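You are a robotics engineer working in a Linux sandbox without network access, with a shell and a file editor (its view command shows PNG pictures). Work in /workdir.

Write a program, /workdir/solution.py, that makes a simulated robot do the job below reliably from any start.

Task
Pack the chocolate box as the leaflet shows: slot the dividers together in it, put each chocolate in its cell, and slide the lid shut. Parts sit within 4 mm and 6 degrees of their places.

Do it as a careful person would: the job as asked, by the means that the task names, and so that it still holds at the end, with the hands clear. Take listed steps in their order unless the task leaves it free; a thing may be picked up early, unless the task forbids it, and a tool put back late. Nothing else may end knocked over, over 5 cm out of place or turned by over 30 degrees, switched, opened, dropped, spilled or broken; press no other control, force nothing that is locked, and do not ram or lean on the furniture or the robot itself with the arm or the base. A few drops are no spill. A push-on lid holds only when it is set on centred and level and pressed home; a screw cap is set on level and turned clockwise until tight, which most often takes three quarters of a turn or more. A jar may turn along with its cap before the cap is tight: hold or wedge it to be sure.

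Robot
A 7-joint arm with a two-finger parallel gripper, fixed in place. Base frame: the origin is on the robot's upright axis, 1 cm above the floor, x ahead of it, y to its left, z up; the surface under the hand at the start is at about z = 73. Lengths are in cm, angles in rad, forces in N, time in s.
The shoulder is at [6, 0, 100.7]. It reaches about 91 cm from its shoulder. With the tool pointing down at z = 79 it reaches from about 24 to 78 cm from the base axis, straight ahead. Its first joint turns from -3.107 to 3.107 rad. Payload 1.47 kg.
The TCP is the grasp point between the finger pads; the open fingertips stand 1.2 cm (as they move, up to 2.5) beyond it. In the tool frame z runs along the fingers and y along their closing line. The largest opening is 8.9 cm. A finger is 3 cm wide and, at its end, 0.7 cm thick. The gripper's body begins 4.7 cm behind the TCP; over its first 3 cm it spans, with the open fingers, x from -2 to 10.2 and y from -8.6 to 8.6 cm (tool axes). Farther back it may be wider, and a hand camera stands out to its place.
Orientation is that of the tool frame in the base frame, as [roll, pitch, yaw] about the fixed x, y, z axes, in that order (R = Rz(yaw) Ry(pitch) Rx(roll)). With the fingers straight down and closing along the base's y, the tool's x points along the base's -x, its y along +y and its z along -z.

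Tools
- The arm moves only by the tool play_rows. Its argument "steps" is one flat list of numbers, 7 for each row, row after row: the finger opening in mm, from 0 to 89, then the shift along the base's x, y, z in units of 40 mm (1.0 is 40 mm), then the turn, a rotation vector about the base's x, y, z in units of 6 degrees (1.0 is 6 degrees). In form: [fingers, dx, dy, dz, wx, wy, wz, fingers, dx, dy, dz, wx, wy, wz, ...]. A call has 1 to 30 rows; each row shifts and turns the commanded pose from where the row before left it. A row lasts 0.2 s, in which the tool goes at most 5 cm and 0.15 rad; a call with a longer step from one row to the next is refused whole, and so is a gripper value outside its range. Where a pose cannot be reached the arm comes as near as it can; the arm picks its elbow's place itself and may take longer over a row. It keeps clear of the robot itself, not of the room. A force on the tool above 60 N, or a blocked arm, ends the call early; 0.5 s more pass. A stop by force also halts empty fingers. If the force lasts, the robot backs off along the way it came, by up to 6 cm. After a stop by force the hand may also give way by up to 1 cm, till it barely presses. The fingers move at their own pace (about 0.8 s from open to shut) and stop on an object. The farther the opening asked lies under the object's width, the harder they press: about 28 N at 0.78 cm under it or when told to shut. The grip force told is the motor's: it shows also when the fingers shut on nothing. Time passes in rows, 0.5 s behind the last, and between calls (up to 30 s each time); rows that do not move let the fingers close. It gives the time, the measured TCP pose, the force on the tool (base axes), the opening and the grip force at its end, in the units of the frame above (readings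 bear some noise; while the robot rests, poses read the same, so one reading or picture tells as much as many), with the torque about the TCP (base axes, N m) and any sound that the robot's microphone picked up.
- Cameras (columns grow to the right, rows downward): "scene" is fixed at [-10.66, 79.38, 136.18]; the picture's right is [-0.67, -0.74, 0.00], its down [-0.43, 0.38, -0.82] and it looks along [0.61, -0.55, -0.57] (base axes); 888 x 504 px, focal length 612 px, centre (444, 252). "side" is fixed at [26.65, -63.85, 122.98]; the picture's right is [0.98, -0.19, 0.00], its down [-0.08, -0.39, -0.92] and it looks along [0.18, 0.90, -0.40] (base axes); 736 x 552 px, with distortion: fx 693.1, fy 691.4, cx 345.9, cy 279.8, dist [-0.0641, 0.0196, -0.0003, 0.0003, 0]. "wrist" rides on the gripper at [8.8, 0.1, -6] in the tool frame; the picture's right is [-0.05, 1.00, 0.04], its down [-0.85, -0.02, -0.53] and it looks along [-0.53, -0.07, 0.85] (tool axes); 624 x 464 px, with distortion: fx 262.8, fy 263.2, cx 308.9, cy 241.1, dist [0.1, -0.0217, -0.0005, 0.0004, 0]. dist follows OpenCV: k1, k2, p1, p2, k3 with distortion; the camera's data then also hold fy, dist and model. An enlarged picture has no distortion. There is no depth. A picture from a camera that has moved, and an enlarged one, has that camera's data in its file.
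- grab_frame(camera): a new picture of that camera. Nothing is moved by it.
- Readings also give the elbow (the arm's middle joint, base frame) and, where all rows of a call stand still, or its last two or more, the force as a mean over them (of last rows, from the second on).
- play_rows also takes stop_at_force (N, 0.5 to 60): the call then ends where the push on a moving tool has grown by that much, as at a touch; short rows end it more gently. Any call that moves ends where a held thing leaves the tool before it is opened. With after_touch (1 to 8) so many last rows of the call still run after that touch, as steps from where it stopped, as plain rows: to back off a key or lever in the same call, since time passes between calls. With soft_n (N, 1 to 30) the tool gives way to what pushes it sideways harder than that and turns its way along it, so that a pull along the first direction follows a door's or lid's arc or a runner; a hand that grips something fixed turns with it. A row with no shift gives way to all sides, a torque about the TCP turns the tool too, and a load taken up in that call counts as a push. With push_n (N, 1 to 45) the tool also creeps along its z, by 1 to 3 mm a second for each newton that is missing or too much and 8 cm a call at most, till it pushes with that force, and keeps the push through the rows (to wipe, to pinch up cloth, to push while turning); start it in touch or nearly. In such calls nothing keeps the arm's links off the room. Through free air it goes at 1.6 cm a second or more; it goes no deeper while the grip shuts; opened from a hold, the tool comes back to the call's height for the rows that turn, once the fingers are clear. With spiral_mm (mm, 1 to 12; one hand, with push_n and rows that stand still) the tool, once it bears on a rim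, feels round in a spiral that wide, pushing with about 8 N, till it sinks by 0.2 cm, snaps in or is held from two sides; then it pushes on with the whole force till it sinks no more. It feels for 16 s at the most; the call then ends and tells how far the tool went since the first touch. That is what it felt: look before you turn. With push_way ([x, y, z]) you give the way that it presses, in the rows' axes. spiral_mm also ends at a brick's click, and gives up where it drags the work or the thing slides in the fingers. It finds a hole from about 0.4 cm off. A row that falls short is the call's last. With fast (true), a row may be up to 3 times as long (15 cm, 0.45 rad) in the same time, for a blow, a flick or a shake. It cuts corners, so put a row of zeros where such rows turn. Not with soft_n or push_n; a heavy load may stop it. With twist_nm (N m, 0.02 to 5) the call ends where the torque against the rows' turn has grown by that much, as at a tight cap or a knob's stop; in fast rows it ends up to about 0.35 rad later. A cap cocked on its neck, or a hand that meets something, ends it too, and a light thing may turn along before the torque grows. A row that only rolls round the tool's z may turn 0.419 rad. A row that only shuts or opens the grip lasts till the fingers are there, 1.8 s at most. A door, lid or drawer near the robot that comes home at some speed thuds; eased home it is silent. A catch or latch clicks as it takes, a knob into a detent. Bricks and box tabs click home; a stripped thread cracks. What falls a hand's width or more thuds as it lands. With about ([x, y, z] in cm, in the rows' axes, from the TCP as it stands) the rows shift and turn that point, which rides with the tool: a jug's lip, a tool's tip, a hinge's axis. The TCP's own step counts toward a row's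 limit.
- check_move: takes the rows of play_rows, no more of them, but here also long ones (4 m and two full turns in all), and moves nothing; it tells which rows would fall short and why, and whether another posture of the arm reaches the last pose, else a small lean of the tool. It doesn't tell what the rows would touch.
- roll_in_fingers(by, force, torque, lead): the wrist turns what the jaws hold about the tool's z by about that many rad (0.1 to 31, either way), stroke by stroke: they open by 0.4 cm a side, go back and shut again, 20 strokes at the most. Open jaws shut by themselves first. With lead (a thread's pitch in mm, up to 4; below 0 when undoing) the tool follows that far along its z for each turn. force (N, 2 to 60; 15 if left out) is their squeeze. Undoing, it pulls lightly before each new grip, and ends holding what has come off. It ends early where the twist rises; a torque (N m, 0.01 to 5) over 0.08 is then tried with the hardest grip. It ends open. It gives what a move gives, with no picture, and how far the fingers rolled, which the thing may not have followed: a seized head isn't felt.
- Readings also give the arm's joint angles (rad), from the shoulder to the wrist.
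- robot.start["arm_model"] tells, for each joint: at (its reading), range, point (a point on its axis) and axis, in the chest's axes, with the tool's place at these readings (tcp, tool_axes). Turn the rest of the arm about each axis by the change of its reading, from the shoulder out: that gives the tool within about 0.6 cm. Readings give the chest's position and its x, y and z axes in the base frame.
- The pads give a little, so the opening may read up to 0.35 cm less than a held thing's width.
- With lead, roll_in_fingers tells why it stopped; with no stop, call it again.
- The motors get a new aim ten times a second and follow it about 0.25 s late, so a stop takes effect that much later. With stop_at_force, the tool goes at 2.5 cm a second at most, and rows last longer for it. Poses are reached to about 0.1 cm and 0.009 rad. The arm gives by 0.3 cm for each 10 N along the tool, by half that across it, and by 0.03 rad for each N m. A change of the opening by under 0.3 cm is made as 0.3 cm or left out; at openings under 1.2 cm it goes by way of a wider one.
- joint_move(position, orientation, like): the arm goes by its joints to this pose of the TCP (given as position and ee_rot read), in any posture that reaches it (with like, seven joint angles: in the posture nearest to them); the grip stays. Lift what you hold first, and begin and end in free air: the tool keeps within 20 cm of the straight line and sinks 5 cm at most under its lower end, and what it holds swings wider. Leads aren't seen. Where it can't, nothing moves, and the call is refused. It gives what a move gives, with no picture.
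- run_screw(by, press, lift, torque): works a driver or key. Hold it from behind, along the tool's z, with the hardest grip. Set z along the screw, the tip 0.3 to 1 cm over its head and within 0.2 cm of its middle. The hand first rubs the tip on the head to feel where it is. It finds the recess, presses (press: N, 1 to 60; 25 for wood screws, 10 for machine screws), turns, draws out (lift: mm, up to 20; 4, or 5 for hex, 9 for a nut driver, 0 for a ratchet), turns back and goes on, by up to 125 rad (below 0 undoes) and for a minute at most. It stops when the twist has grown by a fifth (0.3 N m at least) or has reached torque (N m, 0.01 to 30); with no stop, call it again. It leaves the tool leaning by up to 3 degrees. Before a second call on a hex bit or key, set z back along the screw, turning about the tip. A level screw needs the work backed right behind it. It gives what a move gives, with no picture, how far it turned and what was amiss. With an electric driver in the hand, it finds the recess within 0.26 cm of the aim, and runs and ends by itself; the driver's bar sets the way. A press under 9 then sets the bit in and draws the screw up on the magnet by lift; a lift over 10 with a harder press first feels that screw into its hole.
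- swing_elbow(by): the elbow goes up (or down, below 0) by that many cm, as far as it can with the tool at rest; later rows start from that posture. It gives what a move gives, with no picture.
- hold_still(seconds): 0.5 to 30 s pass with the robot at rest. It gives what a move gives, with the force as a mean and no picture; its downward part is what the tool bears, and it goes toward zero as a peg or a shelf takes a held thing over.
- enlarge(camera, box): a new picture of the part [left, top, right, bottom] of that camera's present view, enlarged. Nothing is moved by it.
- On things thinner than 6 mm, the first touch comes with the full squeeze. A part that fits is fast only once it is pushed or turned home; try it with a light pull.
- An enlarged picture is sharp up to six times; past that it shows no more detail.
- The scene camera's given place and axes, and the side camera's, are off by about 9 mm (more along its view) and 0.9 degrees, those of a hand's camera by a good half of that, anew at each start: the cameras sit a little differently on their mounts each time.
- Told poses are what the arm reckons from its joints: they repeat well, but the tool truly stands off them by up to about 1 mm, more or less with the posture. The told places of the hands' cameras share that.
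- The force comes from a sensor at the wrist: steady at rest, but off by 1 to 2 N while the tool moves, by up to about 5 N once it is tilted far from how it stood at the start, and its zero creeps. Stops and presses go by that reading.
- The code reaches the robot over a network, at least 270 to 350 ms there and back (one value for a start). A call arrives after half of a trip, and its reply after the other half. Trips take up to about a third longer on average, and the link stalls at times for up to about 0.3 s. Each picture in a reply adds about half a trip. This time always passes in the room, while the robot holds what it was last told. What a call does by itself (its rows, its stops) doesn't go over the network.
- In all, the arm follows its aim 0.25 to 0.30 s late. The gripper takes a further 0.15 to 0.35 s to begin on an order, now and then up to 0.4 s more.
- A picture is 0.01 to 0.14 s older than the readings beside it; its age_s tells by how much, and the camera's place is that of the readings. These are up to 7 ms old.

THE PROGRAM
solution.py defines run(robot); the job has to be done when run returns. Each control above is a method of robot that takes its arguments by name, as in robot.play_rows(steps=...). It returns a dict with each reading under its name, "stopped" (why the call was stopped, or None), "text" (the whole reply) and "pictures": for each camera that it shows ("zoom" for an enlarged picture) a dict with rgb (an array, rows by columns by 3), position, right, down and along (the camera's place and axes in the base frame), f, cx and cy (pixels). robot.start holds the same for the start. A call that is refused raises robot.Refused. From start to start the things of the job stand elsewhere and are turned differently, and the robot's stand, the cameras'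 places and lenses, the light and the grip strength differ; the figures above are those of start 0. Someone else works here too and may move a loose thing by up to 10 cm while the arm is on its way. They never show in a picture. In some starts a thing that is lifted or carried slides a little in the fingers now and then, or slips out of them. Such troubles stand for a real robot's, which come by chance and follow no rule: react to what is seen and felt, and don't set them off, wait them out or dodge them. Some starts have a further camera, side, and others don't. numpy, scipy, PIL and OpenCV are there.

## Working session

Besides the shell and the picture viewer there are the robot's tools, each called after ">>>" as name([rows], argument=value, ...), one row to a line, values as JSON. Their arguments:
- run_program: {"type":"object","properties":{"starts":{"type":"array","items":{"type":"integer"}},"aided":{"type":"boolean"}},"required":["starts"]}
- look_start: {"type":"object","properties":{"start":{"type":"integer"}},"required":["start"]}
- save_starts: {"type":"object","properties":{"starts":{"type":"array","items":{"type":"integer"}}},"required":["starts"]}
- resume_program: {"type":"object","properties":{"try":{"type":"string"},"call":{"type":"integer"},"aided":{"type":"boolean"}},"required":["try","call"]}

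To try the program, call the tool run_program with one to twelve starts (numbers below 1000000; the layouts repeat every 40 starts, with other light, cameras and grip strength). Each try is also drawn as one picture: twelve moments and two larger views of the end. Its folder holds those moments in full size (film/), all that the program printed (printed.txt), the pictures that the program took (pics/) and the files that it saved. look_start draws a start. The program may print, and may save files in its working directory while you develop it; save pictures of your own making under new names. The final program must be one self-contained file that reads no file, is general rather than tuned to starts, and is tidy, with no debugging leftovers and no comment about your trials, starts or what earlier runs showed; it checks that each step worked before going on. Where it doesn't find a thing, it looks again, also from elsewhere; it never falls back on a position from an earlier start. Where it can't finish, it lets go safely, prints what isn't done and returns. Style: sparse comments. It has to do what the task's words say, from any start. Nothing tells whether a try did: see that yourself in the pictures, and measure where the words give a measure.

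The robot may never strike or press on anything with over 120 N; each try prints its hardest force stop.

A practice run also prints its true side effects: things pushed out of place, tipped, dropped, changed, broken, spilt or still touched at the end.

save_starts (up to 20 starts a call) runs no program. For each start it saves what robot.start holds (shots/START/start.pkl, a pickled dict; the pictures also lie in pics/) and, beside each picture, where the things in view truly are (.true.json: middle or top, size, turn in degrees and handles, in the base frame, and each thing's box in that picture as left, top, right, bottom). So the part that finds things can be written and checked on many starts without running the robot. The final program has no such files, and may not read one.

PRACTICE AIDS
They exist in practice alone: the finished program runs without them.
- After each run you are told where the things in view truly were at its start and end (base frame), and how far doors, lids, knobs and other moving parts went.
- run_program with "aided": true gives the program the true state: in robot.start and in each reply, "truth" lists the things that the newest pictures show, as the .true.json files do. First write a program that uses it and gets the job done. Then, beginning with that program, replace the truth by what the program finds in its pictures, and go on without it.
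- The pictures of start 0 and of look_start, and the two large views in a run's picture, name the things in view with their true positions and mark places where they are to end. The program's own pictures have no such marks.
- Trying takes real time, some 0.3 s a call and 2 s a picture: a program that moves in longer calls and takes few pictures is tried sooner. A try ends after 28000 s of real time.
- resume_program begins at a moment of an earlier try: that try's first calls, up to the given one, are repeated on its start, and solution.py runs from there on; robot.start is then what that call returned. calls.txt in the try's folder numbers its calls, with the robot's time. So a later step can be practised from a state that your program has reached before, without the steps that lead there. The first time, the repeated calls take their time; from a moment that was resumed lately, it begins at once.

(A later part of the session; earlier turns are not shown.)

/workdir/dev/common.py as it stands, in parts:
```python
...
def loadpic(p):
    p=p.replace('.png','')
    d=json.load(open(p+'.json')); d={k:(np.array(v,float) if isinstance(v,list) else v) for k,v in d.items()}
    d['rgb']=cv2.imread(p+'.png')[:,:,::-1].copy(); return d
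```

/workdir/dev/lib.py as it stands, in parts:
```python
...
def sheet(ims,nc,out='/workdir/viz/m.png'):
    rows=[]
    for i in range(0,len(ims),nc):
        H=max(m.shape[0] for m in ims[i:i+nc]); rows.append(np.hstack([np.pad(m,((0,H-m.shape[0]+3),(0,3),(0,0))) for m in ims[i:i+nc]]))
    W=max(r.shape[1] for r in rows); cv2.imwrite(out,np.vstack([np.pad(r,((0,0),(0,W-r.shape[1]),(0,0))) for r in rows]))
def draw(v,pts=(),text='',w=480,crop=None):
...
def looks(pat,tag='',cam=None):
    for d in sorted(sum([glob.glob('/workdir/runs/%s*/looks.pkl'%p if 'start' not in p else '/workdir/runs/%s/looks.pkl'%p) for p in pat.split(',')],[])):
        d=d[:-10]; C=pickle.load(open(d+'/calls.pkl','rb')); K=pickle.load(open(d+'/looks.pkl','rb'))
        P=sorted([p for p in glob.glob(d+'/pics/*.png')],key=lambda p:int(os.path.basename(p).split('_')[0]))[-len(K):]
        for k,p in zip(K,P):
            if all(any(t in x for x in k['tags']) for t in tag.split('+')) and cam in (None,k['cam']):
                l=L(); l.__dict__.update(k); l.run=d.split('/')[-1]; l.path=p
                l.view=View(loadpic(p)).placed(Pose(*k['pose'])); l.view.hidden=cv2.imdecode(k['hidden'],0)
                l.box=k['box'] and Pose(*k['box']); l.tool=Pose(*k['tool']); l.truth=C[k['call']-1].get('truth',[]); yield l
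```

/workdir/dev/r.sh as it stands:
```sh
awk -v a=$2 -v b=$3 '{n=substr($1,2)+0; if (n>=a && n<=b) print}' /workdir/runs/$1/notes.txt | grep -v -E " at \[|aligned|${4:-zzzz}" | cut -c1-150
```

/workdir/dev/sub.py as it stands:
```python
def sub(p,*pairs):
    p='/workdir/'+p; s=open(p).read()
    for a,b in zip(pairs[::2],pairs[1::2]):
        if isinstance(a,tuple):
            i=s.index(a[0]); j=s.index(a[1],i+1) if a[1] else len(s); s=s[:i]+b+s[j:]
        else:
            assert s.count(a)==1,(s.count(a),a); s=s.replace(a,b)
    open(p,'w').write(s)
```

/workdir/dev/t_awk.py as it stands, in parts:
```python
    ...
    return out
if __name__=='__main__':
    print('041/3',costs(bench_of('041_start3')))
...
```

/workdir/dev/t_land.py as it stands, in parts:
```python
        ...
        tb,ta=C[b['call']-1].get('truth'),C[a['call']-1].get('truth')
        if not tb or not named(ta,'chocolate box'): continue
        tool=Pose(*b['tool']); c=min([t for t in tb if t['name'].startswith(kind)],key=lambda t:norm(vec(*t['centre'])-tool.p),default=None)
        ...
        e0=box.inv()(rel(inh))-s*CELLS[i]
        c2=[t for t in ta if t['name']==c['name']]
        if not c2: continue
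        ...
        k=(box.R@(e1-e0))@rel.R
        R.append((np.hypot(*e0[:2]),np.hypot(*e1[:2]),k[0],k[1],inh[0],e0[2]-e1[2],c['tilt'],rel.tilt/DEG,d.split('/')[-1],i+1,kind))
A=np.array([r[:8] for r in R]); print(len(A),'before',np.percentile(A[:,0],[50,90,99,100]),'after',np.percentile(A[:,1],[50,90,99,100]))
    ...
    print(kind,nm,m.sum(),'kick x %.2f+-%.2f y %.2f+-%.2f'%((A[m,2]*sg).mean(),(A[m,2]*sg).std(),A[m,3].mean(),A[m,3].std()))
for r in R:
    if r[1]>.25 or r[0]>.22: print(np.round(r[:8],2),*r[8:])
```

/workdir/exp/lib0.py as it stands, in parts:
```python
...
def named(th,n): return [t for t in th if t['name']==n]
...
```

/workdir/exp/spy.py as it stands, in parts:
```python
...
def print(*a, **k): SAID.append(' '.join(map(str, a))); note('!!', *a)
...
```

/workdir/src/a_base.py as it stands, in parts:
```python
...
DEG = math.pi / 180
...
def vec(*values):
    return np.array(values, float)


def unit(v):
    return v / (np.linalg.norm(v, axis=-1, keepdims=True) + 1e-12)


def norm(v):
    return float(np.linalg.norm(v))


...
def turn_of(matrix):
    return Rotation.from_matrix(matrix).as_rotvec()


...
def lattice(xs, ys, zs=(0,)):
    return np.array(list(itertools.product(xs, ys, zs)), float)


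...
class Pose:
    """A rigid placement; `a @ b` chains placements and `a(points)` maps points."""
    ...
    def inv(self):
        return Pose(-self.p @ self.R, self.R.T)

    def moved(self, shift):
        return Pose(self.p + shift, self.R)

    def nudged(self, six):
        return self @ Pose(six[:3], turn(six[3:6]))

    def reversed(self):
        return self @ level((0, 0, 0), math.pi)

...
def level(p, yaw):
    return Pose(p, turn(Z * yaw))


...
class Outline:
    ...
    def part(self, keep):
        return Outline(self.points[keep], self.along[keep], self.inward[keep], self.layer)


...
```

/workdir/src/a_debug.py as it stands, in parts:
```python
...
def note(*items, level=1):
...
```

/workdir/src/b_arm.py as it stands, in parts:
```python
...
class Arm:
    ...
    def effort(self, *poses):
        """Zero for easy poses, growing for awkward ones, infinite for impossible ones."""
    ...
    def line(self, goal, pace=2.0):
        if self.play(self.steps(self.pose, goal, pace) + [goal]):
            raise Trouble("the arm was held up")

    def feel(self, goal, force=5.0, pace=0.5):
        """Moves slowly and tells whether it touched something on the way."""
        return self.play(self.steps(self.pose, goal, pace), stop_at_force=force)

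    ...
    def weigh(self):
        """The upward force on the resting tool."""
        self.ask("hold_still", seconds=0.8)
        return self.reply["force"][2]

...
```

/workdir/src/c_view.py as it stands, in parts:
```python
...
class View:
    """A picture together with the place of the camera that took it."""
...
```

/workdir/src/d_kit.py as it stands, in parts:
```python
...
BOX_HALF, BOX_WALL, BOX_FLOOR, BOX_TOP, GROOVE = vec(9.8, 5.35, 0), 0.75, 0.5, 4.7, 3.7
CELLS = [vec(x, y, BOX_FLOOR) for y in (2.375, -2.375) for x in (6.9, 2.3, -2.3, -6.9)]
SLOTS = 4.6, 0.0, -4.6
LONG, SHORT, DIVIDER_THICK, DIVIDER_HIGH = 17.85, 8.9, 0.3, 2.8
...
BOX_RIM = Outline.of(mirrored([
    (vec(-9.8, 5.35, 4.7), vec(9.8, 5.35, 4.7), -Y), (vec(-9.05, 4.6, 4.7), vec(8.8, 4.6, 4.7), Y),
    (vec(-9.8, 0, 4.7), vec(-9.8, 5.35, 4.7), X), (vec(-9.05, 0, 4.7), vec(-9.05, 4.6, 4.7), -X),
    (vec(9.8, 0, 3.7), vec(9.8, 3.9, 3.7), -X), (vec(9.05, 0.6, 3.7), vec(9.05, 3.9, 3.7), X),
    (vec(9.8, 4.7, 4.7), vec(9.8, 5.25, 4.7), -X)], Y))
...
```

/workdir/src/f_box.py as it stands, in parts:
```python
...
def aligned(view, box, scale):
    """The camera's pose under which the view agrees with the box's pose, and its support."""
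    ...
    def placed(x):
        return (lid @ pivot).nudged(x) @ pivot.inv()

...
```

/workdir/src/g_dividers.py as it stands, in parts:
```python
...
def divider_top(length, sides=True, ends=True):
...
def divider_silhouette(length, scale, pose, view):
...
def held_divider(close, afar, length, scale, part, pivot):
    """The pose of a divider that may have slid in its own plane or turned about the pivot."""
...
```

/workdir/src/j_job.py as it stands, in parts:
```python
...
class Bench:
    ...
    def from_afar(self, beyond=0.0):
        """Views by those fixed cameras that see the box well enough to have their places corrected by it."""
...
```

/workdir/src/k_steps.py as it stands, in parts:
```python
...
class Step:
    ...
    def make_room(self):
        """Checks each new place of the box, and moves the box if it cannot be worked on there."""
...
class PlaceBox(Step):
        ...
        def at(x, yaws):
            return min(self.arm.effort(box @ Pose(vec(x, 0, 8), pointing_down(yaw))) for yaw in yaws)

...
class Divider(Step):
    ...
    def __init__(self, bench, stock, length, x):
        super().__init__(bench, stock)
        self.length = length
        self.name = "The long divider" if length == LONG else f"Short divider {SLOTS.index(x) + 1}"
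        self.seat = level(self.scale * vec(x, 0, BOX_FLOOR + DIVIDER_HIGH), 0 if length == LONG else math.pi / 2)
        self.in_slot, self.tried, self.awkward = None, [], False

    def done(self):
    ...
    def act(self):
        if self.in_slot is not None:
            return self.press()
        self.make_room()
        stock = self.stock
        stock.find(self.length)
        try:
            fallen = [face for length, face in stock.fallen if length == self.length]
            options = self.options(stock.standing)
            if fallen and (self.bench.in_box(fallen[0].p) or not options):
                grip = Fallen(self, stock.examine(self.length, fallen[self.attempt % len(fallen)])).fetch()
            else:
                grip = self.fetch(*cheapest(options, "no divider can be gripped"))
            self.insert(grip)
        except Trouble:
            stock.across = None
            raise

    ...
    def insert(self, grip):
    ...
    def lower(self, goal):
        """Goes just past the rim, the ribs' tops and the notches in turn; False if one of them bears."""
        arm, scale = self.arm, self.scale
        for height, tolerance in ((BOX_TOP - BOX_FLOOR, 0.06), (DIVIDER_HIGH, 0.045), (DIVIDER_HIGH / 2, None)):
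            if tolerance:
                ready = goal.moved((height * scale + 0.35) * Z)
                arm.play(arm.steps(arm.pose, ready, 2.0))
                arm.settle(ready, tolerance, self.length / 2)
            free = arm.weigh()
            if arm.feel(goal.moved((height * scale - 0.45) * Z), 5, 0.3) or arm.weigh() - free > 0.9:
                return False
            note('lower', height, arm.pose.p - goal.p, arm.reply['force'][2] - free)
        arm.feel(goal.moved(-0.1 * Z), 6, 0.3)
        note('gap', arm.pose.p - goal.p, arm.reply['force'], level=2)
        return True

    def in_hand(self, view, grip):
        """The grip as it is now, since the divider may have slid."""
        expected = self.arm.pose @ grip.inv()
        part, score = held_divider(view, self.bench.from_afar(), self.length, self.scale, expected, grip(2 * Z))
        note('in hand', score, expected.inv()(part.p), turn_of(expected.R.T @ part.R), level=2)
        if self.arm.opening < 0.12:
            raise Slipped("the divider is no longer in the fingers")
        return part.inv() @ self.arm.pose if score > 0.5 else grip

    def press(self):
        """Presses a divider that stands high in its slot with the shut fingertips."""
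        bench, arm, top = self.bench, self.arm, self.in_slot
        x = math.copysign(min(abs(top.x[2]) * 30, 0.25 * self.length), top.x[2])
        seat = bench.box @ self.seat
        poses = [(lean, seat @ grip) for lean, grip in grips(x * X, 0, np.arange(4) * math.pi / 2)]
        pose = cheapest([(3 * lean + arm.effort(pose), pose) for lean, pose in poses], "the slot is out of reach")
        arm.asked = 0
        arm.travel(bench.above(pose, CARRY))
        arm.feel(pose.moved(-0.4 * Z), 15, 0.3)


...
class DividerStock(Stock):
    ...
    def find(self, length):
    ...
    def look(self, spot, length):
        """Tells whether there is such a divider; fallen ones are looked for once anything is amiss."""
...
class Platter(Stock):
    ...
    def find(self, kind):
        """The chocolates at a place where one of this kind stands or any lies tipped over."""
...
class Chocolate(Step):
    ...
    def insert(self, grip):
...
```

```bash
cd /workdir/dev && export OMP_NUM_THREADS=1 OPENBLAS_NUM_THREADS=1; python - <<'E' && python t_land.py 038 042 058 | head -36
from sub import sub
sub('dev/t_land.py',"c2=[t for t in ta if t['name']==c['name']]","c2=sorted([t for t in ta if t['name']==c['name']],key=lambda t:norm(vec(*t['centre'])-box(s*CELLS[i])))",
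"c['tilt'],rel.tilt/DEG,","inh[0]-float(w[-1]),inh[1],",
"for r in R:\n","print('in hand x',A[:,6].mean(),A[:,6].std(),'y',A[:,7].mean(),A[:,7].std())\nfor r in R:\n")
E
```

```text
261 before [0.097 0.187 0.259 0.32 ] after [0.103 0.208 0.314 0.591]
dark centre 32 kick x 0.01+-0.05 y -0.01+-0.09
dark offset 33 kick x 0.01+-0.06 y 0.00+-0.11
gold centre 33 kick x 0.00+-0.08 y -0.02+-0.07
gold offset 33 kick x 0.02+-0.07 y 0.00+-0.07
white centre 33 kick x 0.03+-0.07 y -0.02+-0.10
white offset 32 kick x 0.01+-0.06 y -0.02+-0.07
red centre 31 kick x 0.00+-0.06 y -0.01+-0.08
red offset 34 kick x 0.01+-0.11 y -0.02+-0.12
in hand x 0.028452911431013656 0.08471627644978248 y 0.012675294646364545 0.05374808072645761
[ 0.1   0.26 -0.08  0.15 -0.04  1.54 -0.01  0.03] 038_start41 2 white
[ 0.19  0.28 -0.07  0.07  0.83  1.59 -0.1   0.05] 038_start48 4 dark
[ 0.24  0.31  0.07 -0.06  0.19  1.6   0.2   0.06] 038_start50 2 white
[ 0.09  0.3   0.14  0.27 -1.13  1.46 -0.18  0.08] 042_start55 1 red
[ 0.24  0.21  0.01 -0.06 -0.93  1.8  -0.03  0.06] 042_start58 1 red
[ 0.14  0.27 -0.02 -0.27  0.12  1.52  0.11  0.07] 042_start60 2 white
[ 0.25  0.08 -0.13 -0.15 -0.86  1.73  0.04  0.11] 042_start60 5 gold
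[ 0.28  0.25 -0.05  0.01 -0.8   1.44  0.2  -0.05] 042_start60 8 white
[ 0.22  0.01 -0.05 -0.22  1.06  1.45  0.04  0.05] 042_start63 8 white
[ 0.06  0.32 -0.02 -0.37 -0.88  1.7   0.    0.07] 042_start64 1 red
[ 0.13  0.3  -0.03  0.17  0.09  1.67  0.16  0.01] 042_start64 6 dark
[ 0.17  0.3  -0.2   0.08 -1.02  1.46  0.03  0.08] 058_start67 1 red
[ 0.32  0.24 -0.08 -0.    0.2   1.39  0.25 -0.02] 058_start67 2 white
[ 0.28  0.19  0.07  0.09  1.2   1.55  0.17 -0.07] 058_start69 5 gold
[ 0.06  0.28  0.07 -0.32  0.88  1.51 -0.12  0.03] 058_start73 1 red
[ 0.23  0.17 -0.08  0.03 -0.8   1.53  0.18 -0.  ] 058_start75 1 red
[ 0.16  0.35 -0.12  0.21  0.24  1.48  0.14  0.09] 058_start75 2 white
[0.16 0.3  0.02 0.23 0.13 1.66 0.17 0.04] 058_start75 6 dark
[ 0.14  0.29  0.12 -0.1   0.89  1.67 -0.04 -0.04] 058_start76 1 red
[ 0.1   0.59  0.03  0.5  -0.93  2.2  -0.01  0.04] 058_start76 4 dark
[ 0.07  0.3   0.22  0.04  0.04  1.22  0.03 -0.06] 058_start77 2 white
```

```bash
cd /workdir/dev && cat t_inh.py; cat common.py; cat sub.py; cat ../build.sh ../final.py
```

```text
from lib import *
import re
R=[]
for d in sorted(sum([glob.glob('/workdir/runs/%s*'%p) for p in sys.argv[1:]],[])):
    if not os.path.exists(d+'/looks.pkl'): continue
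    C=pickle.load(open(d+'/calls.pkl','rb')); K=pickle.load(open(d+'/looks.pkl','rb')); first=False; N=open(d+'/notes.txt').read().split('\n')
    for j,l in enumerate(N):
        w=l.replace('[',' ').replace(']',' ').split()
        if len(w)<3: continue
        if w[1]=='grip': first=True; g=vec(*w[2:5]); lean=float(w[5]); skew=w[6]
        if w[1]=='scoop': first=False
        if w[1:3]==['in','hand'] and first:
            first=False; n=int(w[0][1:]); k=[k for k in K if k['call']<=n and k['cam']=='wrist'][-1]; tool=Pose(*k['tool']); s=k['scale']
            T=[t for t in C[k['call']-1].get('truth',[]) if t['name'].endswith(' divider')]
            if not T: continue
            t=max(T,key=lambda t:t['centre'][2]); dz=t['centre'][2]+1.4*s-(tool.p[2]-g[2]); dx=abs(norm(flat(t['centre']-tool.p)))-abs(g[0])
            nxt=[x for x in N[j+1:j+6] if ' blocked' in x or ' gap' in x or '!!' in x][:1]
            R.append((d.split('/')[-1],n,t['name'][0],len(k['fix']),vec(*w[3:10]),dx,dz,t['tilt'],lean,skew,nxt[0].split()[1] if nxt else ''))
print(len(R))
for r in R:
    e=r[4]
    if abs(e[1])>.16 or abs(e[3])>.22 or abs(e[5])>.035 or abs(r[6])>.22 or r[7]>2 or r[-1]=='blocked': print(*r[:4],'sc %.2f est x %.2f y %.2f z %.2f p %.1f | true x %.2f z %.2f p %d'%(*e[:4],e[5]/DEG,r[5],r[6],r[7]),*r[8:])
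import json,pickle,numpy as np,glob,cv2,os
def truth(s):
    th={}
    for f in sorted(glob.glob(f'/workdir/shots/{s}/pics/*.true.json')):
        for t in json.load(open(f))['things']:
            th[(t['name'],tuple(t['centre']))]=t
    return list(th.values())
def start(s): return pickle.load(open(f'/workdir/shots/{s}/start.pkl','rb'))
def named(th,n): return [t for t in th if t['name']==n]
def loadpic(p):
    p=p.replace('.png','')
    d=json.load(open(p+'.json')); d={k:(np.array(v,float) if isinstance(v,list) else v) for k,v in d.items()}
    d['rgb']=cv2.imread(p+'.png')[:,:,::-1].copy(); return d
def sub(p,*pairs):
    p='/workdir/'+p; s=open(p).read()
    for a,b in zip(pairs[::2],pairs[1::2]):
        if isinstance(a,tuple):
            i=s.index(a[0]); j=s.index(a[1],i+1) if a[1] else len(s); s=s[:i]+b+s[j:]
        else:
            assert s.count(a)==1,(s.count(a),a); s=s.replace(a,b)
    open(p,'w').write(s)
cd /workdir; cat src/[a-y]_*.py "$@" > solution.py; python -m py_compile solution.py && wc -l solution.py
"""Builds the clean solution.py from src/ (drops the debug file and all note/DEBUG statements)."""
import ast, glob, re
text = ''.join(open(f).read().rstrip('\n') + '\n\n\n' for f in sorted(glob.glob('/workdir/src/[a-y]_*.py')) if 'a_debug' not in f)
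def is_note(n): return isinstance(n, ast.Expr) and isinstance(n.value, ast.Call) and getattr(n.value.func, 'id', '') == 'note'
drop = set()
for n in ast.walk(ast.parse(text)):
    if is_note(n) or isinstance(n, ast.If) and not n.orelse and ('DEBUG' in ast.dump(n.test) or all(map(is_note, n.body))):
        drop |= set(range(n.lineno, n.end_lineno + 1))
text = '\n'.join(l for i, l in enumerate(text.split('\n'), 1) if i not in drop).rstrip('\n') + '\n'
tree = ast.parse(text)
open('/workdir/solution.py', 'w').write(text)
for i, l in enumerate(text.split('\n'), 1):
    if len(l) > 120 or re.search(r'\bnote\(|DEBUG|STRENGTH|CALLS', l) or l != l.rstrip(): print(i, len(l), l.strip())
words = re.findall(r'\w+', text)
names = {n.name for n in ast.walk(tree) if isinstance(n, (ast.FunctionDef, ast.ClassDef))} | {n.id for n in ast.walk(tree) if isinstance(n, ast.Name)} | {n.attr for n in ast.walk(tree) if isinstance(n, ast.Attribute) and isinstance(n.ctx, ast.Store)}
import builtins
print('used once:', [n for n in names if words.count(n) == 1 and not hasattr(builtins, n) and not n.startswith('__')])
for f in ast.walk(tree):
    if isinstance(f, ast.FunctionDef):
        st = {n.id for n in ast.walk(f) if isinstance(n, ast.Name) and isinstance(n.ctx, ast.Store)} | {a.arg for a in f.args.args}
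        ld = {n.id for n in ast.walk(f) if isinstance(n, ast.Name) and isinstance(n.ctx, ast.Load)}
        if st - ld - {'_', 'self', 'cls'}: print('unused in', f.name, st - ld - {'_', 'self', 'cls'})
print(text.count('\n'), 'lines')
```

```bash
cd /workdir/dev && export OMP_NUM_THREADS=1 OPENBLAS_NUM_THREADS=1; cat > t_ihset.py <<'E'
from lib import *
out=[]
for d in sorted(glob.glob('/workdir/runs/0[345]*')):
    if not os.path.exists(d+'/looks.pkl'): continue
    C=pickle.load(open(d+'/calls.pkl','rb')); K=pickle.load(open(d+'/looks.pkl','rb'))
    P=sorted(glob.glob(d+'/pics/*.png'),key=lambda p:int(os.path.basename(p).split('_')[0]))
    if len(P)<len(K) or not K: continue
    P=P[-len(K):]; first=False
    for l in open(d+'/notes.txt'):
        w=l.replace('[',' ').replace(']',' ').split()
        if len(w)<3: continue
        if w[1] in('grip','scoop'): first=w[1]
        if w[1:3]==['in','hand'] and first:
            how,first=first,False; n=int(w[0][1:]); i=max(j for j,k in enumerate(K) if k['call']<=n and k['cam']=='wrist'); k=K[i]; s=k['scale']
            th=C[k['call']-1].get('truth',[]); T=[t for t in th if t['name'].endswith(' divider')]; B=named(th,'chocolate box')
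            far=[j for j in range(i+1,len(K)) if K[j]['call']<=n]
            if not T or not B or not far: continue
            t=max(T,key=lambda t:t['centre'][2]); B=B[0]
            out.append(dict(run=d.split('/')[-1],n=n,how=how,ks=[(K[j],P[j]) for j in [i]+far],t=t,B=B))
pickle.dump(out,open('ih.pkl','wb')); print(len(out),len({o['run'] for o in out}))
E
python t_ihset.py
cat > t_ihb.py <<'E'
from lib import *
def cases(sel=None):
  for o in pickle.load(open('ih.pkl','rb')):
    if sel and not sel(o): continue
    V=[]
    for k,p in o['ks']:
        v=View(loadpic(p)).placed(Pose(*k['pose'])); v.hidden=cv2.imdecode(k['hidden'],0); V.append(v)
    k=o['ks'][0][0]; s=k['scale']; box0=Pose(*k['box']); box=Pose(*o['ks'][1][0]['box']); tool=Pose(*k['tool'])
    afar=[]
    for v in V[1:]:
        pose,sc=aligned(v,box,s)
        if sc>.65: afar.append(v.placed(pose))
    Ln=LONG if 'long' in k['step'] else SHORT; x=0 if Ln==LONG else SLOTS[int(k['step'].split()[-1])-1]
    seat=level(s*vec(x,0,BOX_FLOOR+DIVIDER_HIGH),0 if Ln==LONG else math.pi/2)
    exp=(box0@seat).moved(((BOX_TOP-BOX_FLOOR)*s+.5)*Z)
    tb=level(vec(*o['B']['centre'])-2.35*s*Z,o['B']['yaw']*DEG)
    if tb.x@box.x<0: tb=tb.reversed()
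    true=exp.inv()(box(tb.inv()(vec(*o['t']['centre']))))+1.4*s*Z
    yield dict(name='%s#%d %s %s'%(o['run'],o['n'],'L' if Ln==LONG else 'S',o['how'][0]),close=V[0],afar=afar,L=Ln,s=s,exp=exp,pivot=exp.inv()(tool(2*Z)),true=true,tilt=o['t']['tilt'])
def report(c,part,score):
    e=c['exp'].inv()(part(-1.4*c['s']*Z))+1.4*c['s']*Z; p=turn_of(c['exp'].R.T@part.R)[1]/DEG
    return c['name'],score,e,p,c['true'],c['tilt'],[abs(unit(v.pose.p-part.p)@part.y) for v in c['afar']]
def show(R,top=40):
    E=np.array([[*(r[2]-r[4]),abs(r[3])-r[5]] for r in R]); print(len(R),'p50/90/98',*[np.percentile(abs(E[:,i]),[50,90,98]).round(2) for i in range(4)])
    bad=[r for r,e in zip(R,E) if abs(e[0])>.25 or abs(e[2])>.25 or abs(e[3])>2]; print('bad',len(bad))
    for r in bad[:top]: print(r[0],'sc %.2f est %.2f %.2f p%.1f | true %.2f %.2f p%d'%(r[1],r[2][0],r[2][2],r[3],r[4][0],r[4][2],r[5]),np.round(r[6],2))
if __name__=='__main__':
    R=[report(c,*held_divider(c['close'],c['afar'],c['L'],c['s'],c['exp'],c['pivot'])) for c in cases()]
    pickle.dump(R,open('ihR.pkl','wb')); show(R)
E
time python t_ihb.py
```

```text
273 73
273 p50/90/98 [0.06 0.14 0.28] [0.03 0.08 0.11] [0.03 0.09 0.14] [0.28 0.83 1.29]
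bad 8
032_start36#59 L g sc 0.94 est -0.12 0.02 p0.2 | true 0.16 0.08 p1 [0.03 0.24]
036_start9#78 L s sc 0.82 est -0.37 0.78 p-0.7 | true 0.43 -0.10 p2 [0.04]
037_start36#79 L s sc 1.00 est -0.01 -0.27 p3.4 | true 0.59 -0.35 p3 [0.09 0.3 ]
038_start47#40 L g sc 1.00 est 0.03 0.08 p0.1 | true -1.35 0.03 p0 [0.5  0.91]
038_start47#124 S g sc 0.86 est 0.22 0.14 p0.3 | true -0.06 0.14 p0 [0.29 0.35]
038_start53#58 L g sc 0.85 est 0.00 -0.05 p0.0 | true -1.42 -0.09 p0 [0.59]
058_start74#92 S g sc 1.00 est 0.16 -0.18 p-3.6 | true -0.13 -0.01 p0 [0.27 0.09]
058_start74#125 S g sc 0.65 est -0.26 -0.92 p-6.1 | true -0.02 0.26 p3 [0.26 0.09]
real	3m15.351s
user	3m8.416s
sys	0m0.732s
```

```bash
cd /workdir/dev && export OMP_NUM_THREADS=1 OPENBLAS_NUM_THREADS=1; cat > t_ihv.py <<'E'
from t_ihb import *
want=sys.argv[1:]; ims=[]
for c in cases(lambda o:'%s#%d'%(o['run'],o['n']) in want):
    part,sc=held_divider(c['close'],c['afar'],c['L'],c['s'],c['exp'],c['pivot'])
    crop=c['exp'](lattice((-c['L']/2-1,c['L']/2+1),(-2,2),(1,-4)))
    row=[draw(c['close'],[divider_top(c['L']).at(p,c['s']).points for p in (c['exp'],part)],c['name'],400,crop)]
    row+=[draw(v,[divider_silhouette(c['L'],c['s'],p,v).points for p in (c['exp'],part)],'',400,crop) for v in c['afar']]
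    ims+=row+[row[0][:9,:9]]*(3-len(row))
sheet(ims,3)
E
python t_ihv.py '058_start74#92' '037_start36#79' '036_start9#78'
```

```text
(no output)
```

View /workdir/viz/m.png

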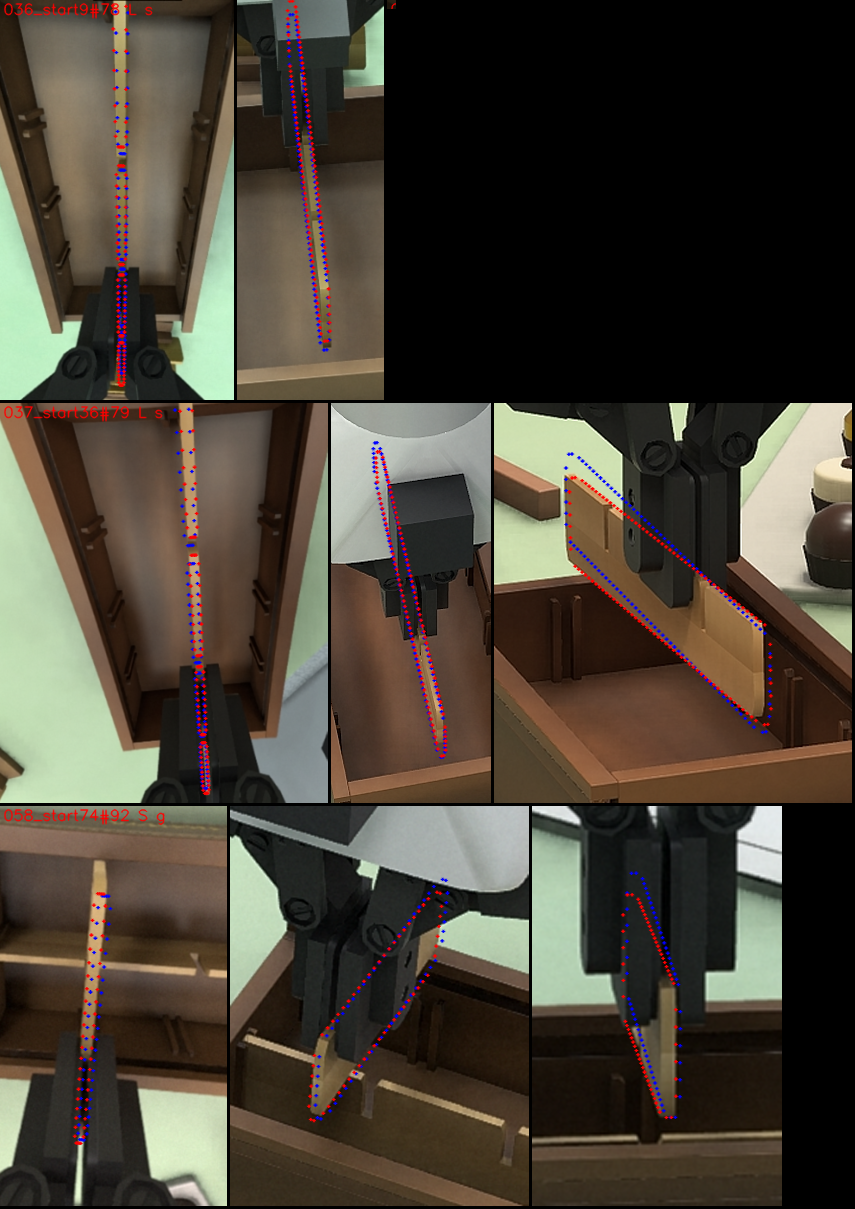

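```bash
cd /workdir/dev && export OMP_NUM_THREADS=1 OPENBLAS_NUM_THREADS=1; python - <<'E'
from t_ihb import *
R=pickle.load(open('ihR.pkl','rb'))
for a,b in ((-1,.15),(.15,.3),(.3,.45),(.45,.7),(.7,1.1)):
    S=[r for r in R if a<max(r[6],default=0)<=b]; print(a,b,'slid',sum(r[5]>1 or abs(r[4][2])>.22 for r in S),end=' '); show(S,0)
E
```

```text
-1 0.15 slid 4 10 p50/90/98 [0.1  0.24 0.69] [0.02 0.05 0.06] [0.06 0.19 0.74] [0.9  1.47 1.82]
bad 1
0.15 0.3 slid 3 11 p50/90/98 [0.1  0.28 0.29] [0.03 0.05 0.07] [0.04 0.17 0.98] [0.28 3.11 3.49]
bad 3
0.3 0.45 slid 3 11 p50/90/98 [0.06 0.28 0.54] [0.03 0.06 0.07] [0.03 0.1  0.12] [0.44 0.89 1.26]
bad 2
0.45 0.7 slid 10 73 p50/90/98 [0.05 0.13 0.17] [0.03 0.09 0.11] [0.04 0.08 0.1 ] [0.26 0.6  0.87]
bad 1
0.7 1.1 slid 21 168 p50/90/98 [0.05 0.11 0.15] [0.04 0.08 0.11] [0.03 0.09 0.14] [0.26 0.78 0.99]
bad 1
```

```bash
cd /workdir && python - <<'E'
import sys; sys.path.insert(0,'dev')
from sub import sub
sub('src/k_steps.py',
'''        arm, scale = self.arm, self.scale
        for height, tolerance in''','''        arm, scale, free = self.arm, self.scale, math.inf
        for height, tolerance in''',
'''            free = arm.weigh()
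            if arm.feel(goal.moved((height * scale - 0.45) * Z), 5, 0.3) or arm.weigh() - free > 0.9:
                return False
''','''            before, free = free, arm.weigh()
            past = goal.moved((height * scale - 0.45) * Z)
            if free - before > 1.3 or arm.feel(past, 5, 0.3) or arm.weigh() - free > 0.9:
                note('bears', height, free - before, arm.reply['force'][2] - free)
                return False
''',
('''        expected = self.arm.pose @ grip.inv()
''','''        note('in hand\''''),
'''        afar = self.bench.from_afar()
        if afar and self.show_face(afar, grip):
            view, afar = self.eyes.look(), self.bench.from_afar()
        expected = self.arm.pose @ grip.inv()
        part, score = held_divider(view, afar, self.length, self.scale, expected, grip(2 * Z))
''',
'''    def press(self):
''','''    def show_face(self, views, grip):
        """Turns the divider if these cameras see it only end on, and tells whether it did."""
        def breadth(pose):
            return max(abs(unit(view.pose.p - pose.p) @ pose.y) for view in views)

        arm, part = self.arm, self.arm.pose @ grip.inv()
        if breadth(part) > 0.45:
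            return False
        turned = [part.nudged(vec(0, 0, 1.5, 0, 0, degrees * DEG)) for degrees in sorted(range(-45, 46, 15), key=abs)]
        arm.line(turned[0] @ grip)
        arm.line(min(turned, key=lambda pose: arm.effort(pose @ grip) + 10 * max(0, 0.55 - breadth(pose))) @ grip)
        note('shown', breadth(part), breadth(arm.pose @ grip.inv()))
        return True

    def press(self):
''',
'''        self.in_slot, self.tried, self.awkward = None, [], False
''','''        self.in_slot, self.tried, self.awkward, self.released = None, [], False, False
''',
'''        self.make_room()
        stock = self.stock
        stock.find(self.length)
''','''        self.make_room()
        stock = self.stock
        if self.released:
            stock.lost, stock.across, self.released = self.bench.box(self.seat.p / 2), None, False
        stock.find(self.length)
''',
'''            self.insert(grip)
        except Trouble:''','''            self.insert(grip)
            self.released = True
        except Trouble:''')
E
cd dev; bash r.sh 058_start66 340 700 'box [01]|tip |bearing|shoved|slid' | head -70
```

```text
#341 lid 1.00
#344 dragged [-8.71 -8.25 -0.000] [1.70 1.50 3.70] None
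#347 lid at 0.000 0.10
#351 lid 0.99
#351 lid grip 4.79 0.000 0 0.17
#353 hover 0.95
#356 took 5.00 4.79 27.80 [0.07 0.05 0.11]
#364 lid in hand 1 111 0.08 [-0.04 -0.004 0.13] [-0.04 0.006 0.000]
#364 !! The lid: the lid does not sit right in the fingers.
#374 lid at 0.000 0.10
#378 lid 1.00
#378 lid grip 4.79 0.000 0 0.23
#381 hover 1.00
#384 took 5.00 4.79 27.70 [-0.008 0.08 -0.09]
#393 lid in hand 1 111 0.05 [0.006 0.001 -0.09] [-0.07 -0.005 0.001]
#393 !! The lid: the lid does not sit right in the fingers.
#402 lid at 0.000 0.10
#406 lid 1.00
#406 lid grip 4.79 0.000 0 0.16
#408 hover 0.99
#411 took 5.00 4.79 27.40 [0.016 0.07 -0.06]
#419 lid in hand 1 111 0.07 [0.13 -0.17 2.35] [0.07 0.14 0.002]
#419 !! The lid: the lid does not sit right in the fingers.
#430 box searched 1.00 [4.58 -5.91 -0.03]
#432 lid at 0.000 0.08
#436 lid 0.97
#440 moving box [-2.02 4.00 0.02] 20.06 0.70
#445 took 0.78 0.72 27.70 [0.03 0.009 0.03]
#452 lid grip 1.15 0.000 0 0.17
#454 hover 1.00
#457 took 1.37 1.15 27.80 [0.005 0.013 0.05]
#463 lid in hand 1 2 1.00 [-0.07 -0.14 -0.12] [-0.010 0.001 0.003]
#465 lid in hand 2 2 0.96 [-0.10 -0.03 0.13] [0.016 0.005 0.001]
#469 lid in hand 1 2 1.00 [0.08 0.04 -0.09] [-0.018 -0.001 -0.005]
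#471 lid in hand 2 2 0.91 [-0.06 -0.008 0.11] [0.017 0.003 0.003]
#489 lid in hand 1 2 1.00 [0.09 0.03 -0.09] [-0.018 0.001 -0.005]
#491 lid in hand 2 2 0.90 [-0.06 -0.010 0.13] [0.019 0.002 0.005]
#512 lid at 1.00 10.17
#521 pushed [-0.40 0.000 -0.40] None
#526 lid at 0.96 -0.06
#526 !! The box is packed and its lid is shut.
```

```bash
cd /workdir/dev && export OMP_NUM_THREADS=1 OPENBLAS_NUM_THREADS=1; grep -E "^#(3[56][0-9]|39[0-3]|41[6-9]|46[0-9]) (aligned|box)" ../runs/058_start66/notes.txt; python - <<'E'
from lib import *
ims=[]
for l in looks('058_start66','Lid.in_hand'):
    if l.call<366 or 460<l.call<467:
        t=named(l.truth,'sliding lid') or [t for t in l.truth if 'lid' in t['name']]
        print(l.call,l.cam,t and (t[0]['centre'],t[0]['yaw'],t[0]['tilt']),l.tool.p,l.tool.yaw/DEG,l.box.p,l.box.yaw/DEG,[(b['centre'],b['yaw']) for b in named(l.truth,'chocolate box')])
        ims.append(draw(l.view,[BOX_RIM.at(l.box,l.scale).points],'%d %s'%(l.call,l.cam),420))
sheet(ims,3)
E
```

```text
#360 box 0.91 [-0.03 -0.02 0.04]
#363 aligned scene 0.83 [-0.05 -0.29 -0.24]
#364 aligned side 0.62 [-9.64 0.27 1.97]
#392 aligned scene 0.77 [0.07 -0.16 -0.08]
#393 aligned side 0.63 [-9.61 0.30 2.03]
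#418 aligned scene 0.79 [0.16 -0.014 -0.03]
#419 aligned side 0.62 [-9.55 0.28 1.91]
#460 box 0.85 [0.003 -0.03 0.07]
#464 aligned scene 0.99 [-0.52 1.16 0.47]
#465 aligned side 0.96 [-0.04 0.15 0.13]
363 scene ([8.3, 63.6, 79.6], 170.0, 0) [-0.13 65.15 81.76] 169.48091579969753 [28.556 59.747 74.59 ] 169.22110088839142 [([28.6, 59.7, 76.9], 169.0)]
364 side ([8.3, 63.6, 79.6], 170.0, 0) [-0.13 65.15 81.76] 169.48091579969753 [28.556 59.747 74.59 ] 169.22110088839142 [([28.6, 59.7, 76.9], 169.0)]
463 wrist ([17.2, 42.2, 79.6], -131.0, 0) [11.72 35.84 81.89] -41.48214436747159 [31.096 57.758 74.609] -131.50646939102234 [([31.1, 57.7, 76.9], -132.0)]
464 scene ([17.2, 42.2, 79.6], -131.0, 0) [11.72 35.84 81.89] -41.48214436747159 [31.096 57.758 74.609] -131.50646939102234 [([31.1, 57.7, 76.9], -132.0)]
465 side ([17.2, 42.2, 79.6], -131.0, 0) [11.72 35.84 81.89] -41.48214436747159 [31.096 57.758 74.609] -131.50646939102234 [([31.1, 57.7, 76.9], -132.0)]
```

View /workdir/viz/m.png

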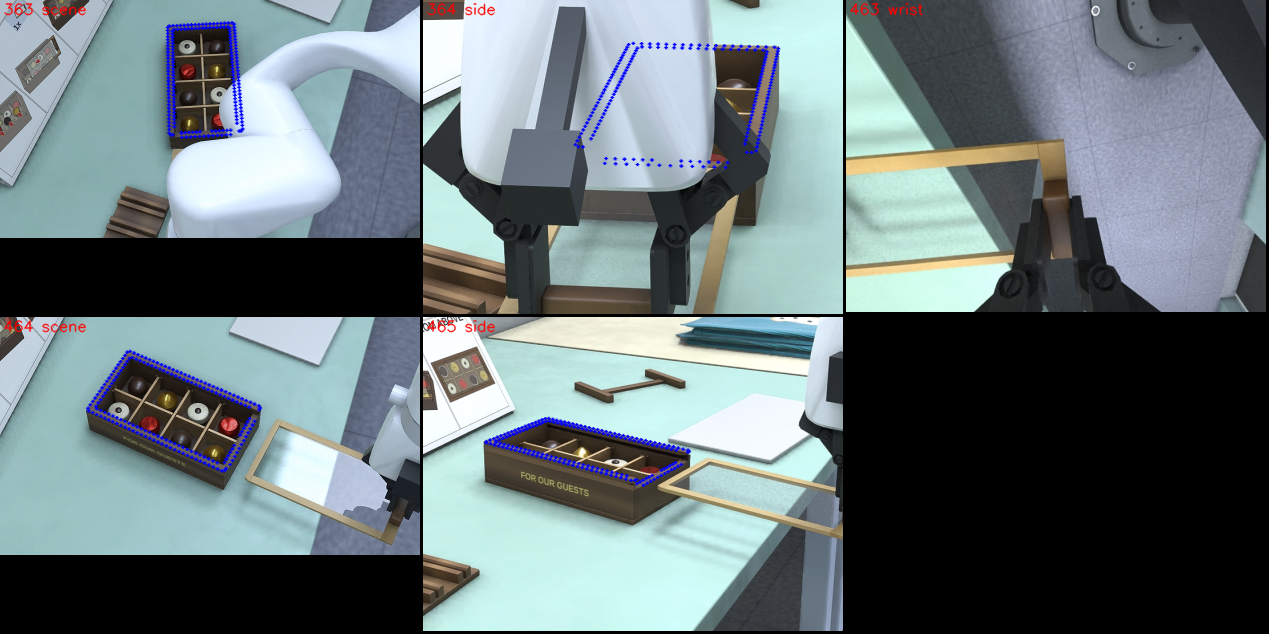

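```bash
cd /workdir/dev && sed -n '/^def aligned/,/^def [b-z]/p' ../src/f_box.py; grep -h aligned ../runs/0{38,42,58}*/notes.txt | tr -d '[]' | awk '$4>0.65{d=sqrt($5^2+$6^2+$7^2); h[int(d)]++} END{for(i=0;i<15;i++) if(h[i]) print i,h[i]}'; bash r.sh 058_start75 335 900 'box [01]|tip -?[0-9]|lid in hand' | head -90
```

```text
def aligned(view, box, scale):
    """The camera's pose under which the view agrees with the box's pose, and its support."""
    rim, fits = BOX_RIM.at(box, scale), [(view.pose, 0)]
    guesses = Plan(box.p, 17, 0.2).search([view], BOX_RIM, scale, [box.p[2]], box.yaw + vec(-1, 0, 1) * DEG, 6, 0.4)
    for guess in [box] + guesses:
        start = view.pose.moved(box.p - guess.p)
        best = adjust(lambda x: [(view.placed(start.nudged(x)), rim)], (1, 1, 1.5, 0.016, 0.016, 0.016),
                      (0.4, 0.3, 0.2, 0.15, 0.1))
        fits.append((start.nudged(best), support([(view.placed(start.nudged(best)), rim)])))
    return strongest(fits)


def fit_lid(views, scale, lid, slack, edges=LID_FRAME):
0 469
1 50
2 18
3 3
5 1
6 1
9 4
#338 sweets 2
#340 hover 1.00 [-0.04 0.05 0.000] 0.000
#343 took 2.60 2.66 9.10 [-0.08 -0.03 0.011]
#351 drop [-0.04 -0.020 0.05] None 8.80 -0.30 1.38 0.08
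#355 Chocolate 7 (red) 1.00 True [-0.11 -0.07 0.000]
#361 sweets 1
#363 hover 1.00 [-0.13 0.04 0.000] 0.000
#366 took 2.60 2.66 9.70 [0.07 0.03 -0.008]
#373 drop [0.002 0.06 -0.016] None 9.10 -0.60 1.38 -1.01
#377 Chocolate 8 (white) 1.00 True [0.17 0.11 0.000]
#381 lid 0.98
#381 lid grip 1.14 20.00 6 5.46
#383 hover 0.94
#386 took 1.43 1.14 27.40 [0.03 0.011 -0.06]
#415 tip error 0.32
#424 slid [-0.27 -0.28]
#438 tip error 0.28
#447 slid [-0.22 -0.23]
#467 tip error 0.30
#471 slid [-0.003 -0.03]
#475 shoved 0.86 [-0.68 -0.12 0.000] 0.78
#476 lifted 0.25 -1.30
#480 lowered 0.000
#481 bearing 0.30
#484 shoved 0.84 [-2.11 -0.27 0.000] 1.28
#485 bearing 1.40
#488 shoved 0.83 [-2.09 -0.48 0.000] 2.04
#488 !! lid blocked 0.03 0.62 True
#490 lifted 0.25 -0.10
#492 lifted 0.50 -0.30
#494 lifted 0.75 -0.20
#521 tip error 0.22
#526 slid [0.08 0.06]
#530 shoved 0.96 [-1.19 0.07 0.000] 0.46
#530 !! lid blocked 0.13 0.11 False
#559 tip error 0.19
#568 slid [0.04 0.05]
#572 shoved 0.98 [-0.12 -0.03 0.000] 0.03
#573 bearing -0.40
#576 shoved 0.95 [-0.004 -0.04 0.000] -0.06
#577 bearing 1.00
#580 shoved 0.93 [-0.03 -0.02 0.000] 0.06
#581 bearing 1.90
#584 shoved 0.92 [-0.06 0.05 0.000] 0.09
#588 lid at 1.00 10.21
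#596 pushed [-0.50 0.80 -0.50] None
#600 lid at 0.98 0.005
#600 !! The box is packed and its lid is shut.
```

```bash
cd /workdir/dev && export OMP_NUM_THREADS=1 OPENBLAS_NUM_THREADS=1; grep aligned ../runs/0{38,42,58}*/notes.txt | tr -d '[]' | awk '$4>0.65{d=sqrt($5^2+$6^2+$7^2); if(d>3) print}' | cut -c9-; grep -E "^#(39[0-9]|4[0-7][0-9]|49[5-9]|5[0-7][0-9]) (lid in|tip)" ../runs/058_start75/notes.txt | cut -c1-90;  python - <<'E'
from lib import *
ims=[]
for l in looks('058_start75'):
    if l.call in (470,471,474,475,529,530,571,572,469):
        ims.append(draw(l.view,[],'%d %s'%(l.call,l.cam),420,None if l.cam=='wrist' else l.box(lattice((5,14),(-6,6),(1,6)))))
sheet(ims,3)
E
```

```text
038_start53/notes.txt:#129 aligned scene 0.74 4.34 2.23 -3.22
042_start54/notes.txt:#355 aligned side 0.70 -9.30 1.05 1.32
042_start54/notes.txt:#363 aligned side 0.75 9.06 -0.51 2.36
042_start54/notes.txt:#370 aligned side 0.67 -9.28 0.69 0.11
042_start54/notes.txt:#377 aligned side 0.76 9.18 0.55 0.77
042_start60/notes.txt:#105 aligned scene 0.71 -2.00 -2.36 2.25
042_start65/notes.txt:#59 aligned scene 0.95 3.26 0.52 0.41
058_start74/notes.txt:#531 aligned scene 0.89 -1.60 -2.62 -0.67
058_start74/notes.txt:#541 aligned side 0.73 1.67 0.63 6.32
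#392 lid in hand 1 6 0.99 [0.03 0.31 1.49] [-0.013 0.08 -0.019]
#394 lid in hand 2 2 0.95 [-0.22 -0.016 -0.19] [-0.006 -0.001 -0.002]
#400 lid in hand 1 2 1.00 [0.20 -0.09 0.06] [0.005 -0.007 0.007]
#402 lid in hand 2 2 0.97 [-0.22 0.007 -0.23] [-0.008 -0.004 -0.003]
#404 lid in hand 1 2 1.00 [0.20 -0.02 0.26] [-0.005 0.004 0.004]
#406 lid in hand 2 2 0.96 [-0.17 0.012 -0.31] [0.004 -0.007 -0.002]
#411 tip 0.21 0.10
#413 tip 0.25 1.40
#415 tip error 0.32
#422 lid in hand 1 2 1.00 [0.20 -0.08 0.009] [-0.002 -0.008 0.005]
#424 lid in hand 2 2 0.96 [-0.19 0.012 -0.28] [0.001 -0.005 -0.002]
#427 lid in hand 1 2 1.00 [0.19 -0.02 0.29] [-0.006 0.004 0.003]
#429 lid in hand 2 2 0.96 [-0.20 0.007 -0.30] [0.007 -0.007 -0.002]
#434 tip 0.38 0.000
#436 tip 0.19 1.80
#438 tip error 0.28
#445 lid in hand 1 2 1.00 [0.22 -0.07 0.07] [-0.003 -0.008 0.006]
#447 lid in hand 2 2 0.97 [-0.18 0.014 -0.30] [0.003 -0.004 -0.002]
#454 lid in hand 1 2 1.00 [0.19 -0.012 0.20] [-0.007 -0.001 0.001]
#456 lid in hand 2 2 0.97 [-0.21 0.014 -0.31] [0.006 -0.005 -0.002]
#461 tip 0.31 0.20
#463 tip 0.14 0.60
#465 tip 0.15 3.00
#467 tip error 0.30
#469 lid in hand 1 2 1.00 [0.20 -0.03 0.30] [-0.010 0.004 0.003]
#471 lid in hand 2 2 0.97 [-0.17 0.016 -0.31] [0.007 -0.007 -0.001]
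#501 lid in hand 1 2 1.00 [0.24 -0.009 0.36] [-0.001 0.011 0.003]
#503 lid in hand 2 2 0.94 [-0.15 0.02 -0.28] [0.005 -0.008 -0.003]
#510 lid in hand 1 2 1.00 [0.15 -0.03 0.14] [0.004 0.001 0.004]
#512 lid in hand 2 2 0.94 [-0.14 -0.000 -0.19] [-0.003 -0.004 -0.004]
#517 tip 0.32 0.20
#519 tip 0.18 0.70
#521 tip error 0.22
#524 lid in hand 1 2 1.00 [0.12 -0.04 0.20] [0.000 0.003 0.004]
#526 lid in hand 2 2 0.91 [-0.21 0.10 -0.13] [-0.002 -0.002 -0.005]
#537 lid in hand 1 2 1.00 [0.14 -0.04 0.23] [0.006 0.008 0.004]
#539 lid in hand 2 2 0.91 [-0.14 0.04 -0.11] [-0.007 -0.002 -0.002]
#546 lid in hand 1 2 1.00 [0.19 -0.10 0.17] [0.001 0.004 0.005]
#548 lid in hand 2 2 0.93 [-0.14 0.06 -0.19] [-0.001 -0.005 -0.004]
#553 tip 0.35 0.000
#555 tip 0.16 0.000
#557 tip 0.05 2.80
#559 tip error 0.19
#566 lid in hand 1 2 1.00 [0.12 -0.03 0.19] [0.002 0.005 0.003]
#568 lid in hand 2 2 0.93 [-0.15 0.04 -0.14] [-0.001 -0.004 -0.003]
```

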